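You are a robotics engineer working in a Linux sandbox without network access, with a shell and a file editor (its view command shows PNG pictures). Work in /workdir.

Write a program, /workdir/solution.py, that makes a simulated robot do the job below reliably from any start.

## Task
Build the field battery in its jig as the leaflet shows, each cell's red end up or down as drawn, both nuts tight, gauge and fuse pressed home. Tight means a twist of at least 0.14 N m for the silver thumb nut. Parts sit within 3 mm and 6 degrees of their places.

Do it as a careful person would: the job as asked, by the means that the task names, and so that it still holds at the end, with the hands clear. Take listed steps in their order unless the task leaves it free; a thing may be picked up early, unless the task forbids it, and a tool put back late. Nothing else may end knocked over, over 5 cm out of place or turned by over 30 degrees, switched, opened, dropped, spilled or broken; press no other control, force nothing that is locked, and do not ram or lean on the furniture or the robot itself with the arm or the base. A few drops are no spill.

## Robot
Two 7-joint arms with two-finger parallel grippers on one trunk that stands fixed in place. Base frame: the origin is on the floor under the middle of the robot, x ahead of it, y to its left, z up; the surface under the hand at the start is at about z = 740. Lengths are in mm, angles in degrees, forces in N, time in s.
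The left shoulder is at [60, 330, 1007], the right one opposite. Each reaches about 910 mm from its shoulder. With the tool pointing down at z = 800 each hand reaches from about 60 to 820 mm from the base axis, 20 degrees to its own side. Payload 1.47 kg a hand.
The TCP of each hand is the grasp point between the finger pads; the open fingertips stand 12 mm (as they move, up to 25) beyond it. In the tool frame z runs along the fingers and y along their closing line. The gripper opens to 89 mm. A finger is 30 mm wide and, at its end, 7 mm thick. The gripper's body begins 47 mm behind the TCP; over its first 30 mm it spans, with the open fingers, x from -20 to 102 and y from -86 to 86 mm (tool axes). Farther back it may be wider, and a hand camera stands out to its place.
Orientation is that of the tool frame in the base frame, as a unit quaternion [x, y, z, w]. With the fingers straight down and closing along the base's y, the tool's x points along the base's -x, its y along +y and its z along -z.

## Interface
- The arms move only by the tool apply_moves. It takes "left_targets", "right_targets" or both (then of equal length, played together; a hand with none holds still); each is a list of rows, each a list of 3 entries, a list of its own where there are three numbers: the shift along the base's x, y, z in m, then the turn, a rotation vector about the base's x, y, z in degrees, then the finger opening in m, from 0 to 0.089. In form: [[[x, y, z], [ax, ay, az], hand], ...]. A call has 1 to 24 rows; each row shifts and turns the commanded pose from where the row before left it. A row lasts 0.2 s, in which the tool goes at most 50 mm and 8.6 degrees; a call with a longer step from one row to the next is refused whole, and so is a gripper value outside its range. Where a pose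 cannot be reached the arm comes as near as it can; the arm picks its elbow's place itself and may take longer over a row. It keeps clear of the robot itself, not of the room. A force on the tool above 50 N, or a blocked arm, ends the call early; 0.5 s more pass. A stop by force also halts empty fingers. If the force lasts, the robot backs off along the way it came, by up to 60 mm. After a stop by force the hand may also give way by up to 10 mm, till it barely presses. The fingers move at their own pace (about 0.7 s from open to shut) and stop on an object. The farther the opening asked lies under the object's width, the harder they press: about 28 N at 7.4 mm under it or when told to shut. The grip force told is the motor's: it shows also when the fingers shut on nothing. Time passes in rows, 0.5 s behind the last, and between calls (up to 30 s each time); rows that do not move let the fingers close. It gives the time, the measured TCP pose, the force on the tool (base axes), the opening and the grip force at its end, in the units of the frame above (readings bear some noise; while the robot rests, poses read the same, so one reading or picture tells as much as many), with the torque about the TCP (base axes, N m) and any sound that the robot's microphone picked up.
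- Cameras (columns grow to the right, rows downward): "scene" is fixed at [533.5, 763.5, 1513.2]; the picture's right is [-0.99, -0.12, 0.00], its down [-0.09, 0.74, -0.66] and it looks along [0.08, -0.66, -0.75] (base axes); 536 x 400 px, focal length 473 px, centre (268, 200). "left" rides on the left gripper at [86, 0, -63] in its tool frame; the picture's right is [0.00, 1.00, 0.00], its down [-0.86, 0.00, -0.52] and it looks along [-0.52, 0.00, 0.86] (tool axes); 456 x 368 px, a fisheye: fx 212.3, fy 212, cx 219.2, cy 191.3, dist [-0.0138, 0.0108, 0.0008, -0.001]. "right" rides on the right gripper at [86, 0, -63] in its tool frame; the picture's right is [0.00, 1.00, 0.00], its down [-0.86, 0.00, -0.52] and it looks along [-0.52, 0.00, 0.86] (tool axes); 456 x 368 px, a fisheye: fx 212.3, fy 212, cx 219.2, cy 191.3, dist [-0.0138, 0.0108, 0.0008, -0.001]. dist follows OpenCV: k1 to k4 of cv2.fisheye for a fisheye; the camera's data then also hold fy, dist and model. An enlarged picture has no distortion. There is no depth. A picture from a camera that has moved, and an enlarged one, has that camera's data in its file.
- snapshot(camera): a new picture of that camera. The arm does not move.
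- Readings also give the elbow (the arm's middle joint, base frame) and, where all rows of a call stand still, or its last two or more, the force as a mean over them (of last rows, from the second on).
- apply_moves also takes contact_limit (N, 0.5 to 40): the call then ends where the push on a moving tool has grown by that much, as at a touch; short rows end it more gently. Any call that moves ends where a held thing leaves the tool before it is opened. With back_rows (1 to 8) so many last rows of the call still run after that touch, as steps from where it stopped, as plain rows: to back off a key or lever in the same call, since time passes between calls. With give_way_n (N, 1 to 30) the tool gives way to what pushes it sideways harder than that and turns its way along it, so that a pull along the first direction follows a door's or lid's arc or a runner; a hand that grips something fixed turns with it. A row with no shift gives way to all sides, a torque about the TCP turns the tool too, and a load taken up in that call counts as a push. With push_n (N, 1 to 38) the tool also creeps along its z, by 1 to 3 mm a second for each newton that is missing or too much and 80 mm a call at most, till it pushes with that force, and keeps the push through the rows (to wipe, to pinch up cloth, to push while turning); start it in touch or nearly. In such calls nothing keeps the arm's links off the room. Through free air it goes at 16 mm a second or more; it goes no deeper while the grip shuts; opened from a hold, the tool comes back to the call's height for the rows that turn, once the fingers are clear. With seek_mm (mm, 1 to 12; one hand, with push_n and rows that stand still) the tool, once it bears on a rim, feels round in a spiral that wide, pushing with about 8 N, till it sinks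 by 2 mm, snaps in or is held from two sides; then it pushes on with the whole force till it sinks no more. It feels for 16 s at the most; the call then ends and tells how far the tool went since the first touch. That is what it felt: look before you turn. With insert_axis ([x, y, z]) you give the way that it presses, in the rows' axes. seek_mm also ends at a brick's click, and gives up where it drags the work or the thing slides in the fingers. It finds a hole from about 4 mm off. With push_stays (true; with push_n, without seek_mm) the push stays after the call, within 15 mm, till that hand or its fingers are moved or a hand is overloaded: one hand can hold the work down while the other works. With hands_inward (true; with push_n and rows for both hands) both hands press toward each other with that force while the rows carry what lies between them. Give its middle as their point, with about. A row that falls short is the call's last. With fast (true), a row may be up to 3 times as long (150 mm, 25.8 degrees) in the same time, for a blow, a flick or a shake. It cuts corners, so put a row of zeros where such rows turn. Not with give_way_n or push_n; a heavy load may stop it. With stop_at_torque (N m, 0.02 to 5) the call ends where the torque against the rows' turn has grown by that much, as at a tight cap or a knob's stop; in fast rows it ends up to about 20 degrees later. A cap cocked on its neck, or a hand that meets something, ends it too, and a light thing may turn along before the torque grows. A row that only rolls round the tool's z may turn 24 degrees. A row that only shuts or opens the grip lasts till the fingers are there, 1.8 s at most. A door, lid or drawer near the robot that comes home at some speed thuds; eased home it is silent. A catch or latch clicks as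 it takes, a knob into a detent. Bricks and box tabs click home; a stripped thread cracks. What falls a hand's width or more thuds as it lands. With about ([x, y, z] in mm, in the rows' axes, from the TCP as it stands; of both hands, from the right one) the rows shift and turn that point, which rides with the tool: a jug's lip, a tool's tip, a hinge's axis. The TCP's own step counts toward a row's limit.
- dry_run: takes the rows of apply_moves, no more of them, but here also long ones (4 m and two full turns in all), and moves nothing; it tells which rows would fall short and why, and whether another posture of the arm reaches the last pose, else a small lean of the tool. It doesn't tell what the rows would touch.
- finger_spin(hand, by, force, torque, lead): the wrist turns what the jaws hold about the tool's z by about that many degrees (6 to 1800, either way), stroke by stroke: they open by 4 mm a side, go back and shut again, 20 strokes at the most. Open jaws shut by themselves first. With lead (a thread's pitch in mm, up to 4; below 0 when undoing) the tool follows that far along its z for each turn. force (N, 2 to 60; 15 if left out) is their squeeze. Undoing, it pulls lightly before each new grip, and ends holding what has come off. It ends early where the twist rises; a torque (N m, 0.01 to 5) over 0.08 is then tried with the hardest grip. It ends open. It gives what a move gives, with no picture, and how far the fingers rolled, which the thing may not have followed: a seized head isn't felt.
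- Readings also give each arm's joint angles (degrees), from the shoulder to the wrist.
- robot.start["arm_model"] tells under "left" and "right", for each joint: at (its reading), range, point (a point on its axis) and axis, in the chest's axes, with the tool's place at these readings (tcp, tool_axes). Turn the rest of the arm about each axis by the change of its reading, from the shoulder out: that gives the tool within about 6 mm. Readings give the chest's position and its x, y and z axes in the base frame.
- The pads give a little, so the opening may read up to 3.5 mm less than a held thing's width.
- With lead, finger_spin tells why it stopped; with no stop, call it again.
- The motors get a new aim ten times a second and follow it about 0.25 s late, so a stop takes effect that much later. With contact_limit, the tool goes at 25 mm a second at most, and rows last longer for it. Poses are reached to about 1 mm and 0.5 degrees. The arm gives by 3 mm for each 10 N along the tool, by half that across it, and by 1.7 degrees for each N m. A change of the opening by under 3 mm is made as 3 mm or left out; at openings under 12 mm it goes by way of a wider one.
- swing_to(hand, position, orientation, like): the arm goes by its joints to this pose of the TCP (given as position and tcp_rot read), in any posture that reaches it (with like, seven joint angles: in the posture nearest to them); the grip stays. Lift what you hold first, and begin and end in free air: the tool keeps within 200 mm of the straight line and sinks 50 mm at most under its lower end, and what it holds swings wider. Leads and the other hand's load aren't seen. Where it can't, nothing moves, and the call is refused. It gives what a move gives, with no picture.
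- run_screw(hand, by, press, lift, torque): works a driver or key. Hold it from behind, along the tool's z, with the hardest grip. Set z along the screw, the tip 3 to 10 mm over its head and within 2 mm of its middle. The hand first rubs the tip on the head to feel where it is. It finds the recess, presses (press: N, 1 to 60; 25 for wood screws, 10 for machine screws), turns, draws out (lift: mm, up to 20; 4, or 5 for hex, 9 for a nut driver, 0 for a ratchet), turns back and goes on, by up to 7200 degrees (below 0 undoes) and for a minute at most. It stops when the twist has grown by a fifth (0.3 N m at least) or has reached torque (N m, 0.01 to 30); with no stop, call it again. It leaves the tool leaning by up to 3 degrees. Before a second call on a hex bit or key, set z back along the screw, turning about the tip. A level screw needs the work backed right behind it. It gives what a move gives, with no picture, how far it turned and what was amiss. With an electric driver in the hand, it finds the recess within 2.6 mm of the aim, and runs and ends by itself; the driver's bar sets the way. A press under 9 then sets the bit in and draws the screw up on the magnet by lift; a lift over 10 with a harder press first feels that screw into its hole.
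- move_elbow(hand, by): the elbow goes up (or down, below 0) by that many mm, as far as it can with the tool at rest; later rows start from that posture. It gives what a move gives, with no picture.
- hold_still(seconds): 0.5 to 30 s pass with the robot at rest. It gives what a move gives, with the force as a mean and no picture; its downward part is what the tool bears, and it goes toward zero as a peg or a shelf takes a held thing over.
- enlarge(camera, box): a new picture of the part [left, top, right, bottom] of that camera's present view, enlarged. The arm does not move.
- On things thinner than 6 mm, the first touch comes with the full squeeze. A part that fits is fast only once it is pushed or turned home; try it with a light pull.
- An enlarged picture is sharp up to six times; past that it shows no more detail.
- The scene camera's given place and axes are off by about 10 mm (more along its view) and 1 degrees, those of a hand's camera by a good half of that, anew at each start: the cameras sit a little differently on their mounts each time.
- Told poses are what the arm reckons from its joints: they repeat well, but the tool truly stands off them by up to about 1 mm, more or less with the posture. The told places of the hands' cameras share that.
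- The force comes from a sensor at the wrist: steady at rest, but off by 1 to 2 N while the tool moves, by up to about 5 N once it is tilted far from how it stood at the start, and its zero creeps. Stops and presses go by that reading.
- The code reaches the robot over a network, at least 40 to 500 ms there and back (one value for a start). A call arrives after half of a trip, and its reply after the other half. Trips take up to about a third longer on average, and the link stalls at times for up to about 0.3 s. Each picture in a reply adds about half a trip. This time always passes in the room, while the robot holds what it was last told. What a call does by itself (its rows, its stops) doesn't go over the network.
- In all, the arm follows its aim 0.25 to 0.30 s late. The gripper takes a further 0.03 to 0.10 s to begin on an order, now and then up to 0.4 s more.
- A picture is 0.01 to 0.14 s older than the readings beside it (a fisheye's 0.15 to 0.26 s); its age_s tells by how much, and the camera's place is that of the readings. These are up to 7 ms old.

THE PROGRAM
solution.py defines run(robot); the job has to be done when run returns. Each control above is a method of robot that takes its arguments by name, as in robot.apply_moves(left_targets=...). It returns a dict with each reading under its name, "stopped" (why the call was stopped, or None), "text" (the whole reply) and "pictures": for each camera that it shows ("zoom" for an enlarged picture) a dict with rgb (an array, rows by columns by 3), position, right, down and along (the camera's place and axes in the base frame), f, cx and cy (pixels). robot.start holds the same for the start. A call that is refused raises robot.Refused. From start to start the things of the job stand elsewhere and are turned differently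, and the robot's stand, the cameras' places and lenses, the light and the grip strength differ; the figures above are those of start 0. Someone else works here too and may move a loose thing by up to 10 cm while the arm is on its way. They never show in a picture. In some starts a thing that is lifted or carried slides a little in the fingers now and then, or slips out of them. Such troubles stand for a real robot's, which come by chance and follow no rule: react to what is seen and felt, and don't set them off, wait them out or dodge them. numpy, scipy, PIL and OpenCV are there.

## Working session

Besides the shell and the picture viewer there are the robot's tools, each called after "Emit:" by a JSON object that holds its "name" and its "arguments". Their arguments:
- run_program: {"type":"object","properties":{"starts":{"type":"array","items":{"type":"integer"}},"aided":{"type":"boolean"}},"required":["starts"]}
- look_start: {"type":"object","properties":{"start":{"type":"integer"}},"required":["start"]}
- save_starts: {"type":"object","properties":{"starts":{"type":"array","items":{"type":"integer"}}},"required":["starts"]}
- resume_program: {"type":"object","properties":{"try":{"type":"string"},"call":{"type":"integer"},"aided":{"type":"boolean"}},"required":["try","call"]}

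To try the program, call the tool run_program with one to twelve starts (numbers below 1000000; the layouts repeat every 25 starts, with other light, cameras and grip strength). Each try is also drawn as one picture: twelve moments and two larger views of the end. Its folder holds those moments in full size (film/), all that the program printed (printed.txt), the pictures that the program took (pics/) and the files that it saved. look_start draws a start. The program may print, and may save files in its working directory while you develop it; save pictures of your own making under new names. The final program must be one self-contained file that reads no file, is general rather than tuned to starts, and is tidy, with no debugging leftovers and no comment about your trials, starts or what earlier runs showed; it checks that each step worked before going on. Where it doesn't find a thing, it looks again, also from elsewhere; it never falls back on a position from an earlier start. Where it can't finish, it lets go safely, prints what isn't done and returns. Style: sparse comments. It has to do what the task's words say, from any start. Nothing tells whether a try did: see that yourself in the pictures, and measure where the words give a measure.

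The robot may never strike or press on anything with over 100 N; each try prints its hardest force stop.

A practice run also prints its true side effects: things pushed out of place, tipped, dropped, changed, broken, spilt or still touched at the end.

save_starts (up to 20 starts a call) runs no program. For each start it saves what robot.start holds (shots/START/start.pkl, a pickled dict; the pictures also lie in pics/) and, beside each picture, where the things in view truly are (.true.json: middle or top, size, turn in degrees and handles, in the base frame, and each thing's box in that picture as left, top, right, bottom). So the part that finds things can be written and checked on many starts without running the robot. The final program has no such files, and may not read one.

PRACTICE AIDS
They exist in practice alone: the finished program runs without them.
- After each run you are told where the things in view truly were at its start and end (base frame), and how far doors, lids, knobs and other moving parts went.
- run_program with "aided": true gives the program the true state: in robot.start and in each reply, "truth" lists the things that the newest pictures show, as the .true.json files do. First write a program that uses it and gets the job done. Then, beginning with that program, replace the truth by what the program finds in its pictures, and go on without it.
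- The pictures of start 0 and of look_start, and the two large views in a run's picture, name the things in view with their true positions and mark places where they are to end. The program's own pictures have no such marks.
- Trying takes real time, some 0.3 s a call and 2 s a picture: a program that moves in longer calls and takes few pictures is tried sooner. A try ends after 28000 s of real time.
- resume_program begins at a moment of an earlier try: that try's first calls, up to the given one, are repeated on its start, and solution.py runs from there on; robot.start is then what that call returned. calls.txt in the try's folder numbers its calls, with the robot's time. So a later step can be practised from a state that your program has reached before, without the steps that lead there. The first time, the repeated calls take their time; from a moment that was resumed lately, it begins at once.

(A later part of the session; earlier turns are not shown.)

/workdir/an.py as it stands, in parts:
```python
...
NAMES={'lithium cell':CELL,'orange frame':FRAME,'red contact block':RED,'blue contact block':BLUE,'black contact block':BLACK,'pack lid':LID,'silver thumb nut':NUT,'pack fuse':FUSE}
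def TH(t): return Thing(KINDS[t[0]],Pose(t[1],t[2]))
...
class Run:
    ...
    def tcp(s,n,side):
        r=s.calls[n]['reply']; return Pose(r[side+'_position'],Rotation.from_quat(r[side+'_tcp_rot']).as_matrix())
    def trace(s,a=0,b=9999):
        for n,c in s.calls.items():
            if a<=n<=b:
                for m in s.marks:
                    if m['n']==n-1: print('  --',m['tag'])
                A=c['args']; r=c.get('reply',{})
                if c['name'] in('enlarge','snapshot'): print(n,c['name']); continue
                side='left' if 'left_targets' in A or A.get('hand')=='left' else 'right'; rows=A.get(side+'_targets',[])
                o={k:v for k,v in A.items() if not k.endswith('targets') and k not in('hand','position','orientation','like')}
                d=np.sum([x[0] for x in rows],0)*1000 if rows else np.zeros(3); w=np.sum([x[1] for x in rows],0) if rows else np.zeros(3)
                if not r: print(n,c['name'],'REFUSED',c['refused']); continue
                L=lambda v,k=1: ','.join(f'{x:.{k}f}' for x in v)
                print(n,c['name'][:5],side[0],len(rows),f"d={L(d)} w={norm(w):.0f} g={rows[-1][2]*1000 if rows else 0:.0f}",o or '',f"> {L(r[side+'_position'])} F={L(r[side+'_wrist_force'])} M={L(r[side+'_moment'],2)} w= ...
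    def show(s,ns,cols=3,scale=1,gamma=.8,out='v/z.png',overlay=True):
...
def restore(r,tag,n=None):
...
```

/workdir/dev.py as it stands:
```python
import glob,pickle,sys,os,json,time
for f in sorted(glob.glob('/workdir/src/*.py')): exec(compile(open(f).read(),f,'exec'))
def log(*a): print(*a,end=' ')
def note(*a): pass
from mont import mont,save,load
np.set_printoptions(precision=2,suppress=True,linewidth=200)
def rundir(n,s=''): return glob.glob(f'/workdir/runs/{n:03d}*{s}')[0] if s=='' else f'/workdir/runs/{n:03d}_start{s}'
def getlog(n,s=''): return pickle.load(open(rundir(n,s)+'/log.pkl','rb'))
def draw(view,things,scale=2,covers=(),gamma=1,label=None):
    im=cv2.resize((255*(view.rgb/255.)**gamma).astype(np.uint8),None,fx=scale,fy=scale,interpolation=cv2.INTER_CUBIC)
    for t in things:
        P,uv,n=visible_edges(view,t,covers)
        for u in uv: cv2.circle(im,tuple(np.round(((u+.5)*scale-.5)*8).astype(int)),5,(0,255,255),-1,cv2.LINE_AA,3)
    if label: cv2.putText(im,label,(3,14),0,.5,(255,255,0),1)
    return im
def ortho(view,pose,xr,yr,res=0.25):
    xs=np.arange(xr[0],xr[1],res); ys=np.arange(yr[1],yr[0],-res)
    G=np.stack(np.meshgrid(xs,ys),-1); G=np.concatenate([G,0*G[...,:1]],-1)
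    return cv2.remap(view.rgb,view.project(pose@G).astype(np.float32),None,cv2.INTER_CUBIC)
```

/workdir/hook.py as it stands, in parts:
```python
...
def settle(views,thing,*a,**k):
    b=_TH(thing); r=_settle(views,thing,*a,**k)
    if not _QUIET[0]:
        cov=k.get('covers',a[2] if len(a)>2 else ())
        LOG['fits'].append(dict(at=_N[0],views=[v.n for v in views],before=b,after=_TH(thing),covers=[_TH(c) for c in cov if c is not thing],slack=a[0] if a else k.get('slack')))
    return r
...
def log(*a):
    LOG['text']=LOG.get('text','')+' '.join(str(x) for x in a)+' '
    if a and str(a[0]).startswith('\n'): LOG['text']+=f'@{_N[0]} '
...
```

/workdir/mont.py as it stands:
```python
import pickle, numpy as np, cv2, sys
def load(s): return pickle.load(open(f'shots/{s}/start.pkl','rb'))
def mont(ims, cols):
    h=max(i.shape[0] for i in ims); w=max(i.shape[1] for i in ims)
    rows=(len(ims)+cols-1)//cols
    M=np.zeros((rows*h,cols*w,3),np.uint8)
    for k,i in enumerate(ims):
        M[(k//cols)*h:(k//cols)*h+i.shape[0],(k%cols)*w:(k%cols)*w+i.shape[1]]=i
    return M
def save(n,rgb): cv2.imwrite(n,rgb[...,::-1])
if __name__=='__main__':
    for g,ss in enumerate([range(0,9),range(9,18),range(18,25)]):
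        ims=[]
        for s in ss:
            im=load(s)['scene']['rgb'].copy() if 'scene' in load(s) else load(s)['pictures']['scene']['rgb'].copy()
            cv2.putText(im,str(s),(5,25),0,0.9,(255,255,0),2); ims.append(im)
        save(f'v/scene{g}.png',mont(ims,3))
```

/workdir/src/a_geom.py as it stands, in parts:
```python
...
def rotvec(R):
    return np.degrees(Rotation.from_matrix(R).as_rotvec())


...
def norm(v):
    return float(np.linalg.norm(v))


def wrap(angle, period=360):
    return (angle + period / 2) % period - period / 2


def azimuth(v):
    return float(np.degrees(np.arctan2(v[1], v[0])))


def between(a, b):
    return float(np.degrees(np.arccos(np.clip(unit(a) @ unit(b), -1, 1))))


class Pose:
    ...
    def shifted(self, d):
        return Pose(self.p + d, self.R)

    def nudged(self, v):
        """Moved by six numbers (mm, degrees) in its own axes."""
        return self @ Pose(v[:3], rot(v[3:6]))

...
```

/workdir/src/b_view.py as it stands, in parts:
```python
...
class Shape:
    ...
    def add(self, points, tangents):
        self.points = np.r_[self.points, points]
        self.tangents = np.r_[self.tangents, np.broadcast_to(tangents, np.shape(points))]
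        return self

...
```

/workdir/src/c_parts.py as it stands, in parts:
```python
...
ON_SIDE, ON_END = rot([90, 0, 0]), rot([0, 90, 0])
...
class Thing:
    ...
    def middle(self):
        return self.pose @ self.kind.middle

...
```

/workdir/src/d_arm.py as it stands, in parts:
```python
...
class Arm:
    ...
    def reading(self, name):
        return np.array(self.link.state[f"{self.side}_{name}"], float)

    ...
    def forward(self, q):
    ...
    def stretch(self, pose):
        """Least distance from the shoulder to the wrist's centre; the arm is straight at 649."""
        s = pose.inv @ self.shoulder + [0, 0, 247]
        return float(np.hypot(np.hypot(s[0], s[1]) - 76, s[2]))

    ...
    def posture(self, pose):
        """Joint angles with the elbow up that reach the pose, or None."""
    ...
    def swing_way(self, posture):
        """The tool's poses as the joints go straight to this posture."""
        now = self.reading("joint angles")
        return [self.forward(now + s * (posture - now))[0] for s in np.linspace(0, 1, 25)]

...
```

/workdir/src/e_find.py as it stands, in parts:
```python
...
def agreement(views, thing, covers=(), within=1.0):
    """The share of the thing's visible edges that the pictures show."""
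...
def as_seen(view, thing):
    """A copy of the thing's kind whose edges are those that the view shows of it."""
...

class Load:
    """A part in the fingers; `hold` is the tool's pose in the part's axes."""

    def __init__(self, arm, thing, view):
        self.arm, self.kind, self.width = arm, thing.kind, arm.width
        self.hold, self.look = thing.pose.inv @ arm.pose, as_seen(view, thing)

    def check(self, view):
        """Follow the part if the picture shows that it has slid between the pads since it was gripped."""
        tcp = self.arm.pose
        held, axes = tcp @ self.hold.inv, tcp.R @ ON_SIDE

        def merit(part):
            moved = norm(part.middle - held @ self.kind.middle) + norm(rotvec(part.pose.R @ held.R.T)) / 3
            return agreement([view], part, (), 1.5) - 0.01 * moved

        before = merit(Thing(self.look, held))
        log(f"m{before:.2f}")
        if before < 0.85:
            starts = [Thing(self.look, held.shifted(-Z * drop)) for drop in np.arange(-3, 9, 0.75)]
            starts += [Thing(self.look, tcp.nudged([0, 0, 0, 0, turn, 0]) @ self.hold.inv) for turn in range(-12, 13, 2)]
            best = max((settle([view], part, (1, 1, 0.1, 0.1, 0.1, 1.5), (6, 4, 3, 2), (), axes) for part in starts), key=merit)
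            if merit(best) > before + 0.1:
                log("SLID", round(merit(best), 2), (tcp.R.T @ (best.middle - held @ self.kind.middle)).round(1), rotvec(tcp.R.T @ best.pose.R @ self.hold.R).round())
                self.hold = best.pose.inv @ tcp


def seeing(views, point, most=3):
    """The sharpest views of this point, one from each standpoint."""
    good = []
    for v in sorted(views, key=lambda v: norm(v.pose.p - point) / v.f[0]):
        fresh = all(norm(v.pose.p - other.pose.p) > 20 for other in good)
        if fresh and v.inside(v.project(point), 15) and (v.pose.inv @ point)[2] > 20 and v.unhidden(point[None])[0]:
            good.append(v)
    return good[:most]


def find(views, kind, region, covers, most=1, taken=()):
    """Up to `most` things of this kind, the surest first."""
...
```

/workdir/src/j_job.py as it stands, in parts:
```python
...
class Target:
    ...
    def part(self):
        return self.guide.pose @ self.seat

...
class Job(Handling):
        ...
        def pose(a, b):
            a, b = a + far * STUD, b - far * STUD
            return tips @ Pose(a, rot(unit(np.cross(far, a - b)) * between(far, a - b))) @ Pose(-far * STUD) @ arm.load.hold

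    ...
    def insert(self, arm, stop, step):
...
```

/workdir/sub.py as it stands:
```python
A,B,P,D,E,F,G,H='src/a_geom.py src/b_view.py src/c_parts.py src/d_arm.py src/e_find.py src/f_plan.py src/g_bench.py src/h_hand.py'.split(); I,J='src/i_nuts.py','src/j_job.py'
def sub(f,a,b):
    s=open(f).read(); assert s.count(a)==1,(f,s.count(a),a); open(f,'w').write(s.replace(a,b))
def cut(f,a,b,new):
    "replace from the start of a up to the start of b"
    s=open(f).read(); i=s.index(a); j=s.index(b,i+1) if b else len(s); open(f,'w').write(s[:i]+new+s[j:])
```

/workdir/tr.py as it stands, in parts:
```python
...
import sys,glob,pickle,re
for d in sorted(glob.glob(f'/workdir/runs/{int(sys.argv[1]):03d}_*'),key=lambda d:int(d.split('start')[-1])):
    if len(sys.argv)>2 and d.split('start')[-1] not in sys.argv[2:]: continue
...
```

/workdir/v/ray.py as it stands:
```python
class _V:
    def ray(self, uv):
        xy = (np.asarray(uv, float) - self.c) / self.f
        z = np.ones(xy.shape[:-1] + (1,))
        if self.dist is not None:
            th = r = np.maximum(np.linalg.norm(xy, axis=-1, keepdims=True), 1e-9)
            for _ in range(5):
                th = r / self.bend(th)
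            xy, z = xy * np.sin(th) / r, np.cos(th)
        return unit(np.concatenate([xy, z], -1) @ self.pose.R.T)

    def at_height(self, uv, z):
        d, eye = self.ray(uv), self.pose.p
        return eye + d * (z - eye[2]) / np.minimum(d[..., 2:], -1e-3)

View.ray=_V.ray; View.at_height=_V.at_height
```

View /workdir/v/z.png

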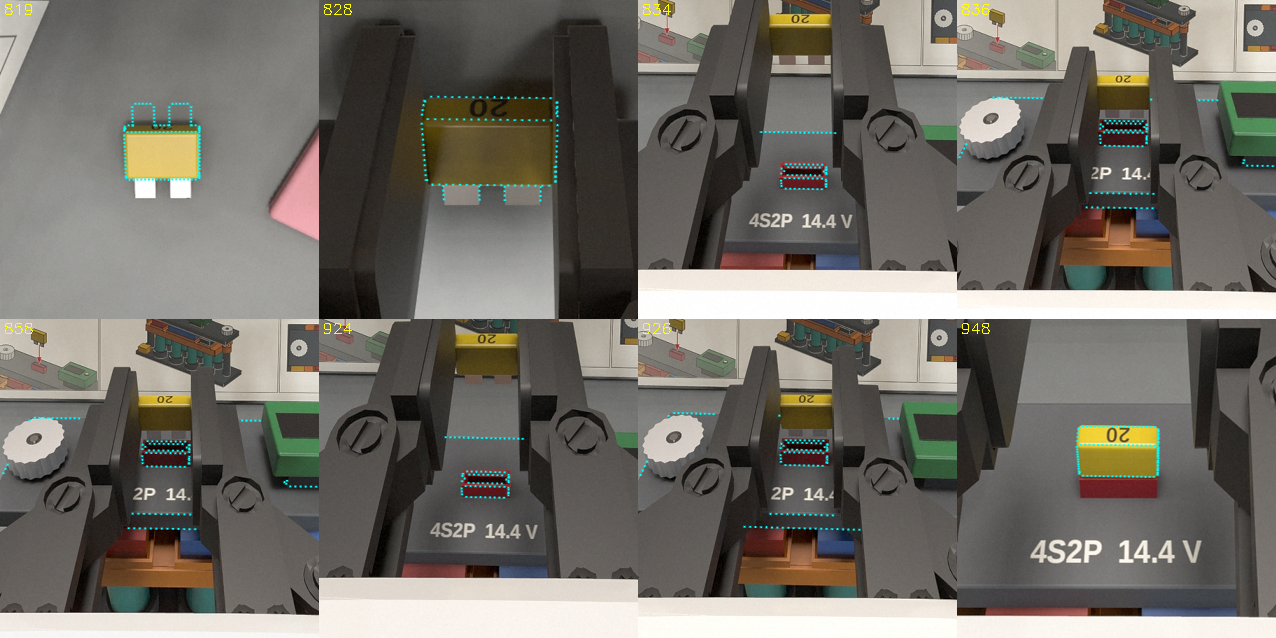

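```bash
cd /workdir && cat > t29.py <<'E'
from an import *
import re
r=Run(28,52); b=restore(r,'step6',255); a=b.arms[1]
for n in (254,256,335,357,368,371):
    q=np.array(r.calls[n]['reply']['left_joint angles']); T,pts,ax=a.forward(q); print(n,pts[3:].round().tolist(), ax[5].round(2))
print(a.points.round().tolist(),a.axes.round(2).tolist(),a.q_ref)
for t in b.fixed[2:]+b.loose: print(t.kind.name,t.middle.round(),end='; ')
print()
for d in sorted(glob.glob('runs/02[58]_*')):
    r=Run(int(d[5:8]),int(d.split('start')[-1])); low=[]; 
    class R: start=load(r.start%25)
    R.start=dict(R.start,**{k:r.log['start'][k] for k in('arm_model','chest position','chest axes')}); b=Job(R)
    ev=set()
    for n,c in r.calls.items():
        rep=c.get('reply',{})
        for l in rep.get('text','').split('\n'):
            if 'leant' in l or 'brush' in l or 'touch' in l and 'stopped' not in l: ev.add((n,l[:60]))
        if 'left_position' in rep:
            for a in b.arms:
                T,pts,ax=a.forward(np.array(rep[a.side+'_joint angles'])); low.append((round(pts[5,2]),round(between(T.R[:,2],-Z)),n,a.side[0]))
    print(d[5:],sorted(low)[0],sorted(ev)[:3],re.findall(r'so far: \d+ N',[c['reply']['text'] for c in r.calls.values() if 'left_position' in c.get('reply',{})][-1]))
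E
python t29.py 2>&1 | cut -c1-600
```

```text
254 [[353.0, 321.0, 1061.0], [587.0, 260.0, 807.0], [587.0, 260.0, 807.0], [694.0, 212.0, 845.0]] [0.4  0.92 0.03]
256 [[355.0, 321.0, 1050.0], [593.0, 259.0, 799.0], [593.0, 259.0, 799.0], [699.0, 212.0, 841.0]] [0.4  0.92 0.03]
335 [[355.0, 335.0, 1045.0], [590.0, 250.0, 798.0], [590.0, 250.0, 798.0], [700.0, 213.0, 840.0]] [ 0.35  0.93 -0.1 ]
357 [[352.0, 289.0, 1051.0], [604.0, 280.0, 807.0], [604.0, 280.0, 807.0], [700.0, 213.0, 844.0]] [0.46 0.83 0.31]
368 [[333.0, 443.0, 972.0], [641.0, 318.0, 860.0], [641.0, 318.0, 860.0], [695.0, 212.0, 824.0]] [ 0.31 -0.16  0.94]
371 [[333.0, 442.0, 969.0], [641.0, 315.0, 857.0], [641.0, 315.0, 857.0], [695.0, 210.0, 821.0]] [ 0.31 -0.16  0.94]
[[60.0, 330.0, 1007.0], [60.0, 330.0, 1007.0], [-3.0, 382.0, 1288.0], [43.0, 361.0, 1303.0], [359.0, 212.0, 1272.0], [359.0, 212.0, 1272.0], [427.0, 178.0, 1175.0]] [[0.0, 0.0, -1.0], [0.63, 0.78, 0.0], [0.22, -0.18, -0.96], [0.42, 0.9, -0.07], [-0.85, 0.42, 0.3], [0.44, 0.9, 0.0], [-0.0, -0.0, 1.0]] [  39.05  -16.24  -14.65  123.51   -4.4    72.3  -154.12]
rack [589. 215. 743.]; tray [ 669. -232.  742.]; frame [583.   6. 749.]; lid [497.  28. 745.]; blue block [ 509. -191.  747.]; red block [ 593. -144.  747.]; gauge [ 723. -306.  749.]; fuse [ 554. -311.  743.]; black block [ 425. -155.  747.]; nut [593. 364. 746.]; nut [694. 328. 746.]; cell [842. 150. 749.]; cell [683. 131. 749.]; 
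025_start1 (1033, 50, 16, 'r') [] []
025_start11 (960, 40, 734, 'r') [(107, 'the right tool went since the first touch: [-0.6, 0.2, -1.2]'), (207, 'the right tool went since the first touch: [-0.7, -0.8, -12.'), (311, 'the right tool went since the first touch: [0.0, -0.7, -0.1]')] []
025_start15 (885, 92, 1924, 'r') [(101, 'the left tool went since the first touch: [0.6, 1.6, -0.5]'), (176, 'the left tool went since the first touch: [1.5, -0.9, -0.5]')] []
025_start20 (825, 92, 902, 'l') [(464, 'the left tool went since the first touch: [0.2, 0.0, -2.6]')] []
025_start21 (865, 60, 256, 'l') [(125, 'the left tool went since the first touch: [1.1, 0.0, -0.3]'), (353, 'the left tool went since the first touch: [-1.9, -0.3, -1.2]'), (466, 'the left tool went since the first touch: [-1.2, -2.9, -7.7]')] []
025_start23 (790, 92, 900, 'l') [(101, 'the left tool went since the first touch: [-1.7, 0.5, -1.0]'), (470, 'the left tool went since the first touch: [0.9, -0.3, -1.0]'), (900, 'the left wrist leant on something, up to 5 N')] ['so far: 57 N']
025_start5 (898, 99, 266, 'r') [(101, 'the left tool went since the first touch: [1.4, 3.4, -14.0]'), (127, 'the right tool went since the first touch: [-0.3, -0.1, -11.'), (152, 'the left tool went since the first touch: [-1.6, 0.6, -0.7]')] []
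025_start6 (946, 30, 552, 'l') [(104, 'the left tool went since the first touch: [-1.6, -0.5, -1.6]'), (288, 'the right tool went since the first touch: [-2.4, 1.6, 0.0]'), (539, 'the right tool went since the first touch: [-1.1, -1.1, -7.1')] []
025_start7 (922, 40, 438, 'l') [(130, 'the right tool went since the first touch: [0.4, -0.4, -11.8'), (178, 'the right tool went since the first touch: [-2.2, 2.1, -0.4]')] []
025_start8 (951, 30, 443, 'l') [(75, 'the right tool went since the first touch: [0.6, -1.0, -0.4]'), (431, 'the left tool went since the first touch: [-1.7, -0.4, -7.3]')] []
028_start51 (929, 92, 773, 'l') [] []
028_start52 (798, 72, 335, 'l') [(256, 'the left wrist leant on something, up to 57 N'), (257, 'the left wrist leant on something, up to 15 N'), (335, 'the left forearm leant on something, up to 43 N')] ['so far: 67 N']
028_start53 (925, 92, 867, 'r') [(130, 'the left tool went since the first touch: [-1.5, 0.5, -0.5]'), (490, 'the left tool went since the first touch: [-0.1, 0.0, -1.0]'), (514, 'the left tool went since the first touch: [0.3, -0.1, -1.1]')] []
028_start54 (926, 92, 876, 'r') [] []
028_start59 (945, 30, 502, 'l') [] []
028_start60 (828, 92, 910, 'l') [(139, 'the right tool went since the first touch: [0.0, 0.7, -0.5]'), (283, 'the left tool went since the first touch: [1.8, -1.1, -0.1]'), (293, 'the left tool went since the first touch: [0.5, -3.4, -0.1]')] []
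028_start62 (1171, 35, 12, 'l') [] []
028_start63 (831, 60, 778, 'r') [(478, 'the left tool went since the first touch: [-1.6, 0.2, -0.8]'), (502, 'the left tool went since the first touch: [-0.9, 0.1, -6.2]')] []
028_start64 (905, 50, 277, 'l') [(260, 'the right tool went since the first touch: [-1.2, -0.1, -0.8')] []
028_start66 (982, 30, 118, 'l') [(154, 'the left tool went since the first touch: [-1.5, 0.4, -0.6]')] []
028_start67 (834, 60, 314, 'l') [(588, 'the left tool went since the first touch: [1.3, -0.8, -1.1]')] []
028_start68 (827, 91, 836, 'r') [(78, 'the right tool went since the first touch: [-0.5, -0.2, -12.')] []
```

```bash
cd /workdir && cat > t29.py <<'E'
from an import *
for d in sorted(glob.glob('runs/02[58]_*')):
    r=Run(int(d[5:8]),int(d.split('start')[-1])); low=[]; 
    class R: start=load(r.start%25)
    R.start=dict(R.start,**{k:r.log['start'][k] for k in('arm_model','chest position','chest axes')}); b=Job(R)
    for n,c in r.calls.items():
        rep=c.get('reply',{})
        if 'left_position' in rep:
            for a in b.arms:
                q=np.array(rep[a.side+'_joint angles']); T,pts,ax=a.forward(q)
                if between(T.R[:,2],-Z)>85 and T.p[2]<870: low.append((round(pts[5,2]),n,a.side[0],q.round().astype(int).tolist(),round(pts[3,2]),round(wrap(azimuth(T.R[:,2])-azimuth(pts[5]-a.shoulder))),round(a.stretch(T)),T,a))
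    if low:
        x=sorted(low,key=lambda x:x[:2])[0]; q=x[-1].posture(x[-2]); print(d[5:],*x[:-2],'| mine',None if q is None else (q.round().astype(int).tolist(),round(x[-1].forward(q)[1][5,2])))
r=Run(28,67); print([c['refused'] for c in r.calls.values() if 'refused' in c][-1]); 
for n,c in r.calls.items():
    if 'refused' in c and n>877: print(n,np.round(c['args']['position']),np.round(c['args']['like']),[np.round(r.calls[k]['reply'][x]).tolist() for k in range(n,n-4,-1) if 'reply' in r.calls[k] for x in('right_position','right_joint angles')][:2])
E
python t29.py 2>&1 | cut -c1-400
```

```text
025_start15 885 1924 r [175, -86, -112, 96, -174, 104, 113] 1010 -57 521 | mine ([79, 66, -49, 90, -87, 44, 154], 924)
025_start20 825 902 l [84, 104, -72, 107, 36, -42, 71] 922 12 461 | mine ([41, 67, -10, 96, 27, -72, 2], 776)
025_start23 790 900 l [-116, -76, 139, 101, 35, -61, 28] 1042 15 460 | mine ([41, 66, -9, 97, 25, -72, 1], 782)
028_start51 929 773 l [-11, 22, 14, 152, -146, 90, 174] 1259 36 269 | mine ([35, 61, -27, 140, 48, -85, 31], 787)
028_start52 922 936 r [63, 56, -26, 90, -105, 58, 155] 1134 -57 520 | mine ([94, 101, -84, 96, -24, 12, 128], 899)
028_start53 925 867 r [63, 55, -25, 90, -104, 59, 152] 1136 -58 519 | mine ([88, 82, -70, 91, -65, 26, 149], 923)
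028_start54 926 876 r [63, 55, -26, 90, -105, 58, 154] 1136 -57 519 | mine ([93, 98, -83, 95, -32, 13, 132], 908)
028_start60 828 910 l [84, 104, -73, 107, 36, -41, 69] 919 13 462 | mine ([42, 67, -11, 95, 28, -71, -1], 778)
028_start63 833 872 l [84, 104, -74, 107, 34, -42, 70] 922 11 460 | mine ([41, 66, -10, 96, 25, -72, -1], 781)
028_start64 918 848 r [63, 56, -26, 90, -105, 59, 153] 1131 -57 521 | mine ([94, 102, -84, 96, -21, 12, 124], 893)
028_start67 925 923 r [55, 57, -12, 81, -106, 65, 145] 1123 -60 552 | mine ([80, 71, -53, 81, -75, 40, 145], 925)
028_start68 827 836 r [-79, -107, 111, 123, 54, -16, 63] 904 -43 392 | mine ([100, 106, -68, 122, 60, -17, 57], 819)
swing_to was refused: it found no way there; nothing moved
896 [691.  69. 986.] [ 73.  49. -40.  86. -90.  47. 137.] [[674.0, -246.0, 982.0], [6.0, 30.0, 3.0, 74.0, -2.0, 76.0, -153.0]]
897 [ 622.   57. 1014.] [  70.   31.  -23.  102. -100.   62.  137.] [[674.0, -246.0, 982.0], [6.0, 30.0, 3.0, 74.0, -2.0, 76.0, -153.0]]
898 [ 543.   43. 1046.] [  69.   17.  -12.  116. -101.   73.  135.] [[674.0, -246.0, 982.0], [6.0, 30.0, 3.0, 74.0, -2.0, 76.0, -153.0]]
900 [691.  69. 986.] [ 73.  49. -40.  86. -90.  47. 137.] [[594.0, -242.0, 1013.0], [6.0, 12.0, 4.0, 94.0, -1.0, 73.0, -152.0]]
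901 [ 622.   57. 1014.] [  70.   31.  -23.  102. -100.   62.  137.] [[594.0, -242.0, 1013.0], [6.0, 12.0, 4.0, 94.0, -1.0, 73.0, -152.0]]
902 [ 543.   43. 1046.] [  69.   17.  -12.  116. -101.   73.  135.] [[594.0, -242.0, 1013.0], [6.0, 12.0, 4.0, 94.0, -1.0, 73.0, -152.0]]
```

```bash
cd /workdir && cat > t29.py <<'E'
from an import *
ok=[];bad=[]
for d in sorted(glob.glob('runs/02[78]_*')):
    r=Run(int(d[5:8]),int(d.split('start')[-1])); low=[]; 
    class R: start=load(r.start%25)
    R.start=dict(R.start,**{k:r.log['start'][k] for k in('arm_model','chest position','chest axes')}); b=Job(R)
    for n,c in r.calls.items():
        if c['name']=='swing_to':
            a=b.arms[c['args']['hand']=='left']; q=np.array(c['args']['like']); W=np.array([p.p for p in a.swing_way(q)]); u=W[-1]-W[0]
            s=np.clip((W-W[0])@u/max(u@u,1),0,1); dev=np.linalg.norm(W-W[0]-s[:,None]*u,axis=1).max(); sink=min(W[0,2],W[-1,2])-W[:,2].min()
            got=None if 'refused' in c else round(abs(np.array(c['reply'][a.side+'_joint angles'])-q).max())
            (bad if 'refused' in c else ok).append((round(dev),round(sink),round(abs(q-a.reading('joint angles')).max()),got,r.start,n))
        if 'left_position' in c.get('reply',{}): b.link.state=c['reply']
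print(len(ok),bad); print(sorted(ok)[-4:],sorted(ok,key=lambda x:x[1])[-4:],sorted(ok,key=lambda x:x[2])[-6:],sorted(ok,key=lambda x:x[3])[-12:])
E
python t29.py 2>&1 | cut -c1-1800
```

```text
529 [(71, 5, 193, None, 31, 147), (75, 5, 189, None, 31, 148), (33, 5, 238, None, 31, 155), (30, 0, 234, None, 31, 156), (44, 0, 229, None, 31, 157), (45, 1, 235, None, 31, 159), (25, 8, 231, None, 31, 160), (31, 1, 226, None, 31, 161), (49, 0, 230, None, 31, 163), (39, 2, 226, None, 31, 164), (22, 10, 221, None, 31, 165), (96, 22, 216, None, 52, 378), (177, 0, 66, None, 53, 440), (63, 50, 80, None, 59, 275), (255, 0, 95, None, 64, 162), (59, 43, 290, None, 67, 896), (29, 27, 290, None, 67, 897), (33, 19, 288, None, 67, 898), (93, 30, 288, None, 67, 900), (53, 38, 289, None, 67, 901), (34, 30, 287, None, 67, 902), (67, 30, 242, None, 68, 806), (48, 19, 234, None, 68, 807), (102, 34, 244, None, 68, 809), (70, 24, 236, None, 68, 810), (129, 9, 245, None, 68, 812), (113, 25, 238, None, 68, 813)]
[(452, 0, 143, 8, 26, 77), (640, 0, 141, 0, 30, 26), (640, 0, 142, 1, 45, 26), (656, 0, 142, 0, 48, 26)] [(113, 69, 109, 1, 67, 49), (105, 76, 87, 3, 67, 270), (101, 83, 81, 12, 54, 305), (102, 84, 82, 5, 66, 298)] [(9, 0, 189, 1, 64, 6), (9, 0, 189, 4, 67, 6), (12, 0, 191, 4, 59, 6), (19, 0, 198, 0, 66, 1), (9, 0, 205, 1, 60, 263), (128, 0, 208, 0, 48, 210)] [(62, 0, 127, 8, 63, 232), (103, 0, 66, 8, 64, 193), (62, 0, 128, 8, 64, 284), (39, 18, 127, 9, 66, 229), (69, 0, 118, 9, 68, 225), (69, 0, 118, 9, 68, 271), (67, 11, 129, 11, 30, 104), (101, 83, 81, 12, 54, 305), (75, 17, 128, 14, 48, 126), (63, 32, 127, 97, 48, 194), (135, 52, 138, 97, 63, 848), (114, 37, 132, 98, 60, 889)]
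```

```bash
cd /workdir && cat > t29.py <<'E'
from an import *
import re
for s in (52,53,59,60,67):
    r=Run(28,s); T=r.log['text']
    for m in re.finditer(r'TROUBLE the (\w+) slipped out of the fingers @(\d+)',T):
        n=int(m.group(2)); nm={'cell':'lithium cell','nut':'silver thumb nut','frame':'orange frame'}[m.group(1)]
        side='left' if 'left_targets' in r.calls[n]['args'] else 'right'; p=r.tcp(n,side).p; out=[]
        for k in (n-1,n,n+1,n+4):
            ts=[t for t in r.calls[k].get('reply',{}).get('truth',[]) if t['name']==nm]
            if ts:
                t=min(ts,key=lambda t:norm((t['centre']-p)[:2])+(0 if t['tilt']>5 else 20)); out.append((k,[int(x) for x in t['centre']],t['tilt']))
        print(s,m.group(1),p.round(),out)
print(ts[0])
E
python t29.py 2>&1 | cut -c1-400; cat src/i_nuts.py | head -60
```

```text
52 cell [777. 189. 936.] [(99, [781, 187, 793], 0), (100, [741, 180, 772], 0), (101, [741, 180, 772], 0), (104, [741, 180, 772], 0)]
52 cell [704.  55. 940.] [(118, [734, 28, 780], 0), (119, [734, 28, 780], 0), (120, [734, 28, 780], 0), (123, [734, 28, 780], 0)]
53 nut [730. 196. 793.] [(464, [732, 197, 746], 0), (465, [732, 197, 746], 0), (466, [732, 197, 746], 0), (469, [732, 197, 746], 0)]
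59 nut [757. 168. 899.] [(488, [761, 169, 766], 0), (489, [761, 169, 746], 0), (490, [761, 169, 746], 0), (493, [761, 169, 746], 0)]
60 cell [622. 120. 894.] [(257, [622, 119, 793], 0), (258, [651, 85, 757], 89), (259, [652, 83, 749], 90), (262, [652, 83, 749], 90)]
60 frame [583. -12. 786.] [(323, [583, -11, 749], 0), (324, [583, -11, 749], 0), (325, [583, -11, 749], 0), (328, [583, -11, 749], 0)]
67 cell [732. 233. 850.] [(180, [737, 232, 779], 180), (181, [737, 233, 779], 179), (182, [737, 232, 778], 180), (185, [737, 232, 778], 180)]
67 cell [798. 235. 994.] [(247, [801, 235, 901], 0), (248, [802, 235, 780], 3), (249, [851, 232, 749], 90), (252, [851, 232, 749], 90)]
67 cell [821. 234. 838.] [(318, [851, 232, 769], 90), (319, [870, 214, 749], 90), (320, [870, 214, 749], 90), (323, [870, 214, 749], 90)]
67 cell [841. 214. 792.] [(335, [871, 214, 749], 90), (336, [871, 214, 749], 90), (337, [871, 214, 749], 90), (340, [871, 214, 749], 90)]
67 cell [842. 215. 792.] [(353, [871, 214, 749], 90), (354, [870, 214, 749], 90), (355, [870, 214, 749], 90), (358, [870, 214, 749], 90)]
67 nut [718. 181. 886.] [(562, [720, 180, 766], 0), (563, [720, 181, 746], 0), (564, [720, 181, 746], 0), (567, [720, 181, 746], 0)]
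{'name': 'silver thumb nut', 'centre': [720.0, 181.0, 746.0], 'size': [22.0, 21.0, 12.0], 'yaw': 160.0, 'tilt': 0, 'foot_top_z': [740.0, 752.0]}

# ---------------------------------------------------------------- turning nuts

PITCH = 0.8
LID_TOP = TABLE + 96.5
TIGHT, FIRM = 0.15, 0.2


class Wrench:
    """A hand that turns a nut about its stud in strokes, from the yaw `first` clockwise to `last`."""

    def __init__(self, arm, nut, tilt):
        self.arm, self.nut = arm, nut
        R, corner = tool([0, 0, 0], 0, tilt).R, [-15.5, 0, tip_depth(NUT.size[0])]
        self.hold = Pose([min(7, tilt / 2) - 15.5, 0, 3] - R @ corner, R)
        self.first = self.last = self.yaw = self.zero = 0.0

    def pose(self, yaw):
        lead = PITCH * wrap(yaw - (self.first + self.last) / 2) / 360
        return flat(*self.nut.pose.p[:2], LID_TOP + lead, yaw) @ self.hold

    def widen(self, obstacle):
        """Find the widest stroke that the arm reaches, and return its angle."""
        arm, heading = self.arm, azimuth(self.nut.middle - self.arm.shoulder)
        good = np.array([yaw for yaw in heading + np.arange(-120, 121, 5)
                         if 280 < arm.stretch(self.pose(yaw)) < REACH - 4 and hand(self.pose(yaw), 34).gap(obstacle) > 8])
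        run = max(np.split(good, np.flatnonzero(np.diff(good) > 6) + 1), key=len)
        if len(run) < 2:
            return 0.0
        self.yaw, half = (run[0] + run[-1]) / 2, min(80, (run[-1] - run[0]) / 2)
        self.first, self.last = self.yaw + half, self.yaw - half
        poses = [self.pose(self.first), self.pose(self.last), raised(self.pose(self.yaw))]
        return 2 * half * all(arm.stretch(p) < REACH and arm.posture(p) is not None for p in poses)

    def turn(self, yaw, **options):
        path = [self.pose(a) for a in np.linspace(self.yaw, yaw, int(abs(yaw - self.yaw) / 8) + 2)[1:]]
        stopped = self.arm.move(*path, loaded=self.arm.opening < NUT.size[0], **options)["stopped"]
        middle = (self.first + self.last) / 2
        self.yaw = middle + wrap(self.arm.pose.yaw - middle) if stopped else yaw
        return stopped

    def twist(self):
        lever = (self.arm.pose.p - self.nut.middle) / 1000
        return self.arm.reading("moment")[2] + np.cross(lever, self.arm.force)[2] - self.zero

    def regrip(self, opening):
        self.arm.grip(30)
        self.turn(self.first, rest=3)
        self.zero += self.twist()
        self.arm.grip(opening)
        if abs(self.arm.width - NUT.size[0] + 1) > 3:
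            self.arm.grip(34)
            raise Trouble("the nut is not between the fingers")

    @property
    def is_down(self):
        """Whether the nut has had about the turns that bring it down on the lid."""
        return self.nut.pose.p[2] < LID_TOP + 1.5

    def run_down(self, most=8 * 360):
```

```bash
cd /workdir && cp -r src v/src_028 && cat dev.py | head -20 && python - <<'E'
import sys; sys.path.insert(0,'/workdir')
from sub import *
cut(E,'class Load:','def seeing(','''class Load:
    """A part in the fingers; `hold` is the tool's pose in the part's axes."""

    def __init__(self, arm, thing, view):
        self.arm, self.kind, self.width = arm, thing.kind, arm.width
        self.hold, self.look = thing.pose.inv @ arm.pose, as_seen(view, thing)
        self.down, self.last_held = -arm.pose.R[2], thing.middle

    def check(self, view):
        """Follow the part if it has slid between the pads; true if the picture shows how it is held."""
        tcp = self.arm.pose
        held, axes = tcp @ self.hold.inv, tcp.R @ ON_SIDE

        def merit(part):
            moved = norm(part.middle - held @ self.kind.middle) + norm(rotvec(part.pose.R @ held.R.T)) / 3
            return agreement([view], part, (), 1.5) - 0.01 * min(moved, 8)

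        def best_of(poses):
            fits = [settle([view], Thing(self.look, pose), (1, 1, 0.1, 0.1, 0.1, 1.5), (6, 4, 3, 2), (), axes) for pose in poses]
            return max(fits, key=merit)

        def slid(part, drops, turns):
            ways = [-Z] + [tcp.R @ self.down] * int(between(tcp.R @ self.down, -Z) > 10)
            pivots = [tcp.nudged([0, 0, 0, 0, turn, 0]) @ tcp.inv for turn in turns]
            return [part.pose.shifted(way * drop) for way in ways for drop in drops] + [pivot @ part.pose for pivot in pivots]

        best = before = Thing(self.look, held)
        for drops, turns in ((np.arange(-3, 9, 0.75), range(-12, 13, 2)), (np.arange(-9, 30, 0.75), range(-30, 31, 2))):
            if merit(best) < 0.85:
                best = max(best, best_of(slid(before, drops, turns)), key=merit)
        log(f"m{merit(before):.2f}")
        if merit(best) > merit(before) + 0.1:
            log("SLID", round(merit(best), 2), (tcp.R.T @ (best.middle - held @ self.kind.middle)).round(1), rotvec(tcp.R.T @ best.pose.R @ self.hold.R).round())
            self.hold = best.pose.inv @ tcp
        return merit(best) > 0.5


''')
E
cat > t32.py <<'E'
"replay the load checks of a run and compare with the truth"
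from an import *
import an,dev,sys,time
from multiprocessing import Pool
NM={v.name:k for k,v in NAMES.items()}
class Stub: pass
def job(a):
    r=Run(*a); out=[]; loads={}; msgs=[]
    dev.log=lambda *x: msgs.append(' '.join(map(str,x)))
    for n,v in r.V.items():
        side=v['side']; rep=[r.calls[k]['reply'] for k in range(n,0,-1) if 'left_position' in r.calls[k].get('reply',{})][0]
        if rep[side+'_grasp_force']<10 or v['width']<10: loads.pop(side,None); continue
        F=[f for f in r.fits if n in f['views']]
        if any(r.calls[k].get('reply',{}).get(side+'_grasp_force',99)<10 for k in range(loads.get(side,(0,n))[1],n)): loads.pop(side,None)
        view=r.view(n); tr=[t for t in r.calls[n]['reply'].get('truth',[])]
        def err(th):
            c=[t for t in tr if t['name']==NM.get(th.kind.name)]
            return None if not c else min((th.middle-t['centre'] for t in c),key=norm)
        if side not in loads:
            if F:
                arm=Stub(); arm.pose=view.tcp; arm.width=v['width']; th=TH(F[-1]['after']); L=Load(arm,th,view); e=err(th); L.e0=None if e is None else view.tcp.R.T@e; loads[side]=(L,n)
            continue
        L=loads[side][0]; L.arm.pose=view.tcp; del msgs[:]; t=time.time(); ok=L.check(view); t=time.time()-t
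        e=err(Thing(L.kind,view.tcp@L.hold.inv)); e=None if e is None or L.e0 is None else (view.tcp.R.T@e-L.e0).round(1)
        if not ok or len(msgs)>1 or (e is not None and norm(e)>2.6) or float(msgs[0][1:])<.7: out.append(f"{a[1]} {n} {L.kind.name} {ok} {' '.join(msgs)} err {e} {t:.1f}s".replace('0.','.'))
    return '\n'.join(out)
A=[(int(sys.argv[1]),int(d.split('start')[-1])) for d in sorted(glob.glob(f'runs/{int(sys.argv[1]):03d}_*'))]
with Pool(2) as p:
    for o in p.map(job,A): print(o)
E
python t32.py 28
```

```text
import glob,pickle,sys,os,json,time
for f in sorted(glob.glob('/workdir/src/*.py')): exec(compile(open(f).read(),f,'exec'))
def log(*a): print(*a,end=' ')
def note(*a): pass
from mont import mont,save,load
np.set_printoptions(precision=2,suppress=True,linewidth=200)
def rundir(n,s=''): return glob.glob(f'/workdir/runs/{n:03d}*{s}')[0] if s=='' else f'/workdir/runs/{n:03d}_start{s}'
def getlog(n,s=''): return pickle.load(open(rundir(n,s)+'/log.pkl','rb'))
def draw(view,things,scale=2,covers=(),gamma=1,label=None):
    im=cv2.resize((255*(view.rgb/255.)**gamma).astype(np.uint8),None,fx=scale,fy=scale,interpolation=cv2.INTER_CUBIC)
    for t in things:
        P,uv,n=visible_edges(view,t,covers)
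        for u in uv: cv2.circle(im,tuple(np.round(((u+.5)*scale-.5)*8).astype(int)),5,(0,255,255),-1,cv2.LINE_AA,3)
    if label: cv2.putText(im,label,(3,14),0,.5,(255,255,0),1)
    return im
def ortho(view,pose,xr,yr,res=0.25):
    xs=np.arange(xr[0],xr[1],res); ys=np.arange(yr[1],yr[0],-res)
    G=np.stack(np.meshgrid(xs,ys),-1); G=np.concatenate([G,0*G[...,:1]],-1)
    return cv2.remap(view.rgb,view.project(pose@G).astype(np.float32),None,cv2.INTER_CUBIC)

52 162 cell True m.63 SLID .93 [-.5 -.   1.1] [-.  . -.] err [ .4 -.6 -.9] .2s
53 101 cell True m.59 SLID .88 [ .3 -.   .4] [. . .] err [ 1.1 -.3 -.8] .2s
53 279 cell True m.88 err [ 2.6 -1.3 -.5] .0s
53 792 gauge True m.83 SLID .95 [ .2  .  -. ] [ .  2. -.] err None .2s
53 850 fuse True m.66 SLID .9 [-.9  .   .1] [ .  . -.] err [-.2  .1 -.6] .2s
54 309 cell True m.78 err [ .8 -.2 -2.7] 1.0s
54 435 black block True m.74 SLID .92 [-.7 -.   .5] [ . -1. -.] err [-1.6  1.1 -.4] .2s
59 332 frame True m.63 SLID .93 [-.9  .   3.3] [-.  .  .] err [-.3 -.6 -.7] .5s
59 361 red block True m.58 SLID .92 [-.8  .   1.5] [ .  . -.] err [ .3  .1 -. ] .2s
59 412 black block True m.70 SLID .84 [-1.  -.1  .6] [-. -1. -.] err [-1.7  .7  .9] .6s
60 78 cell True m.71 SLID .92 [-1.2  .1  1.7] [ . -.  .] err [ .6  .5 -.2] .2s
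60 188 cell True m.53 SLID .87 [-.1 -.1  .8] [. . .] err [ .9  .3 -1.9] .2s
60 236 cell True m.50 err [ .8 -1.2 -.6] .8s
60 238 cell True m.48 SLID .59 [-.3  .  -.4] [ . -.  .] err [ .7 -.9 -.4] .8s
60 288 cell True m.58 SLID .79 [ 3.3 -.  -1.2] [-. -1. -.] err [ .3 -.9  1.9] 1.0s
60 290 cell True m.85 err [ .6 -1.7  2.3] .3s
60 298 cell True m.62 SLID .77 [ 5.2  .  -1.8] [-. -. -.] err [ .8 -1.6  2.4] 1.0s
60 300 cell True m.70 SLID .9 [-.5 -.  -1.4] [-. -3. -.] err [-.3 -1.5  1.5] .3s
60 865 fuse True m.75 SLID .87 [-.1  .1  .1] [ .  2. -.] err [ .1  .7 -.5] .1s

63 784 gauge True m.80 SLID .94 [-1.1  .   1. ] [-. -1.  .] err None .2s
64 208 cell True m.69 SLID .89 [-.2  .   .2] [. 1. .] err [ .9  .2 -.4] .2s
64 234 cell True m.48 SLID .83 [-.4 -.   2.4] [. . .] err [-.4  .1 -.7] 1.0s
64 421 black block True m.68 SLID .8 [-.2  .1 -.6] [-. -2. -.] err [-.1 -.2 -.2] .6s
64 423 black block True m.67 SLID .86 [-.2 -.   .8] [-.  2.  .] err [-.4 -.4  .5] .2s
64 773 gauge True m.38 SLID .91 [-.2  .   2.7] [ .  2. -.] err None .2s
66 280 cell True m.46 SLID .7 [ .6 -.  24.7] [ .  1. -.] err [ 1.3  .1 -.8] 1.0s
66 300 cell True m.60 err [ .7  .9 -.2] .9s
66 302 cell True m.63 err [ .9  .1 -.2] .9s
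67 160 cell True m.74 SLID .92 [-.3  .   1.2] [-. -. -.] err [-.4 -1.  -. ] .2s
67 446 red block True m.60 SLID .9 [-2.   .   2.4] [-.  .  .] err [-.7  .  -.5] .2s
67 490 black block True m.77 SLID .96 [-.3  .   .1] [-. -.  .] err [-.8  .4  .1] .2s
67 905 fuse True m.75 SLID .94 [-.6 -.   . ] [-.  1.  .] err [ .7 -.1  .3] .2s
68 291 cell True m.83 SLID .93 [-.3  .2  . ] [-. -. -.] err [.  .4 .3] .3s
68 750 gauge True m.46 SLID .72 [ .9 -.  -.2] [-. -1.  .] err None .6s
68 815 fuse True m.81 SLID .92 [-1.1  .1  .8] [-.  2.  .] err [-.5  1.   1. ] .2s
```

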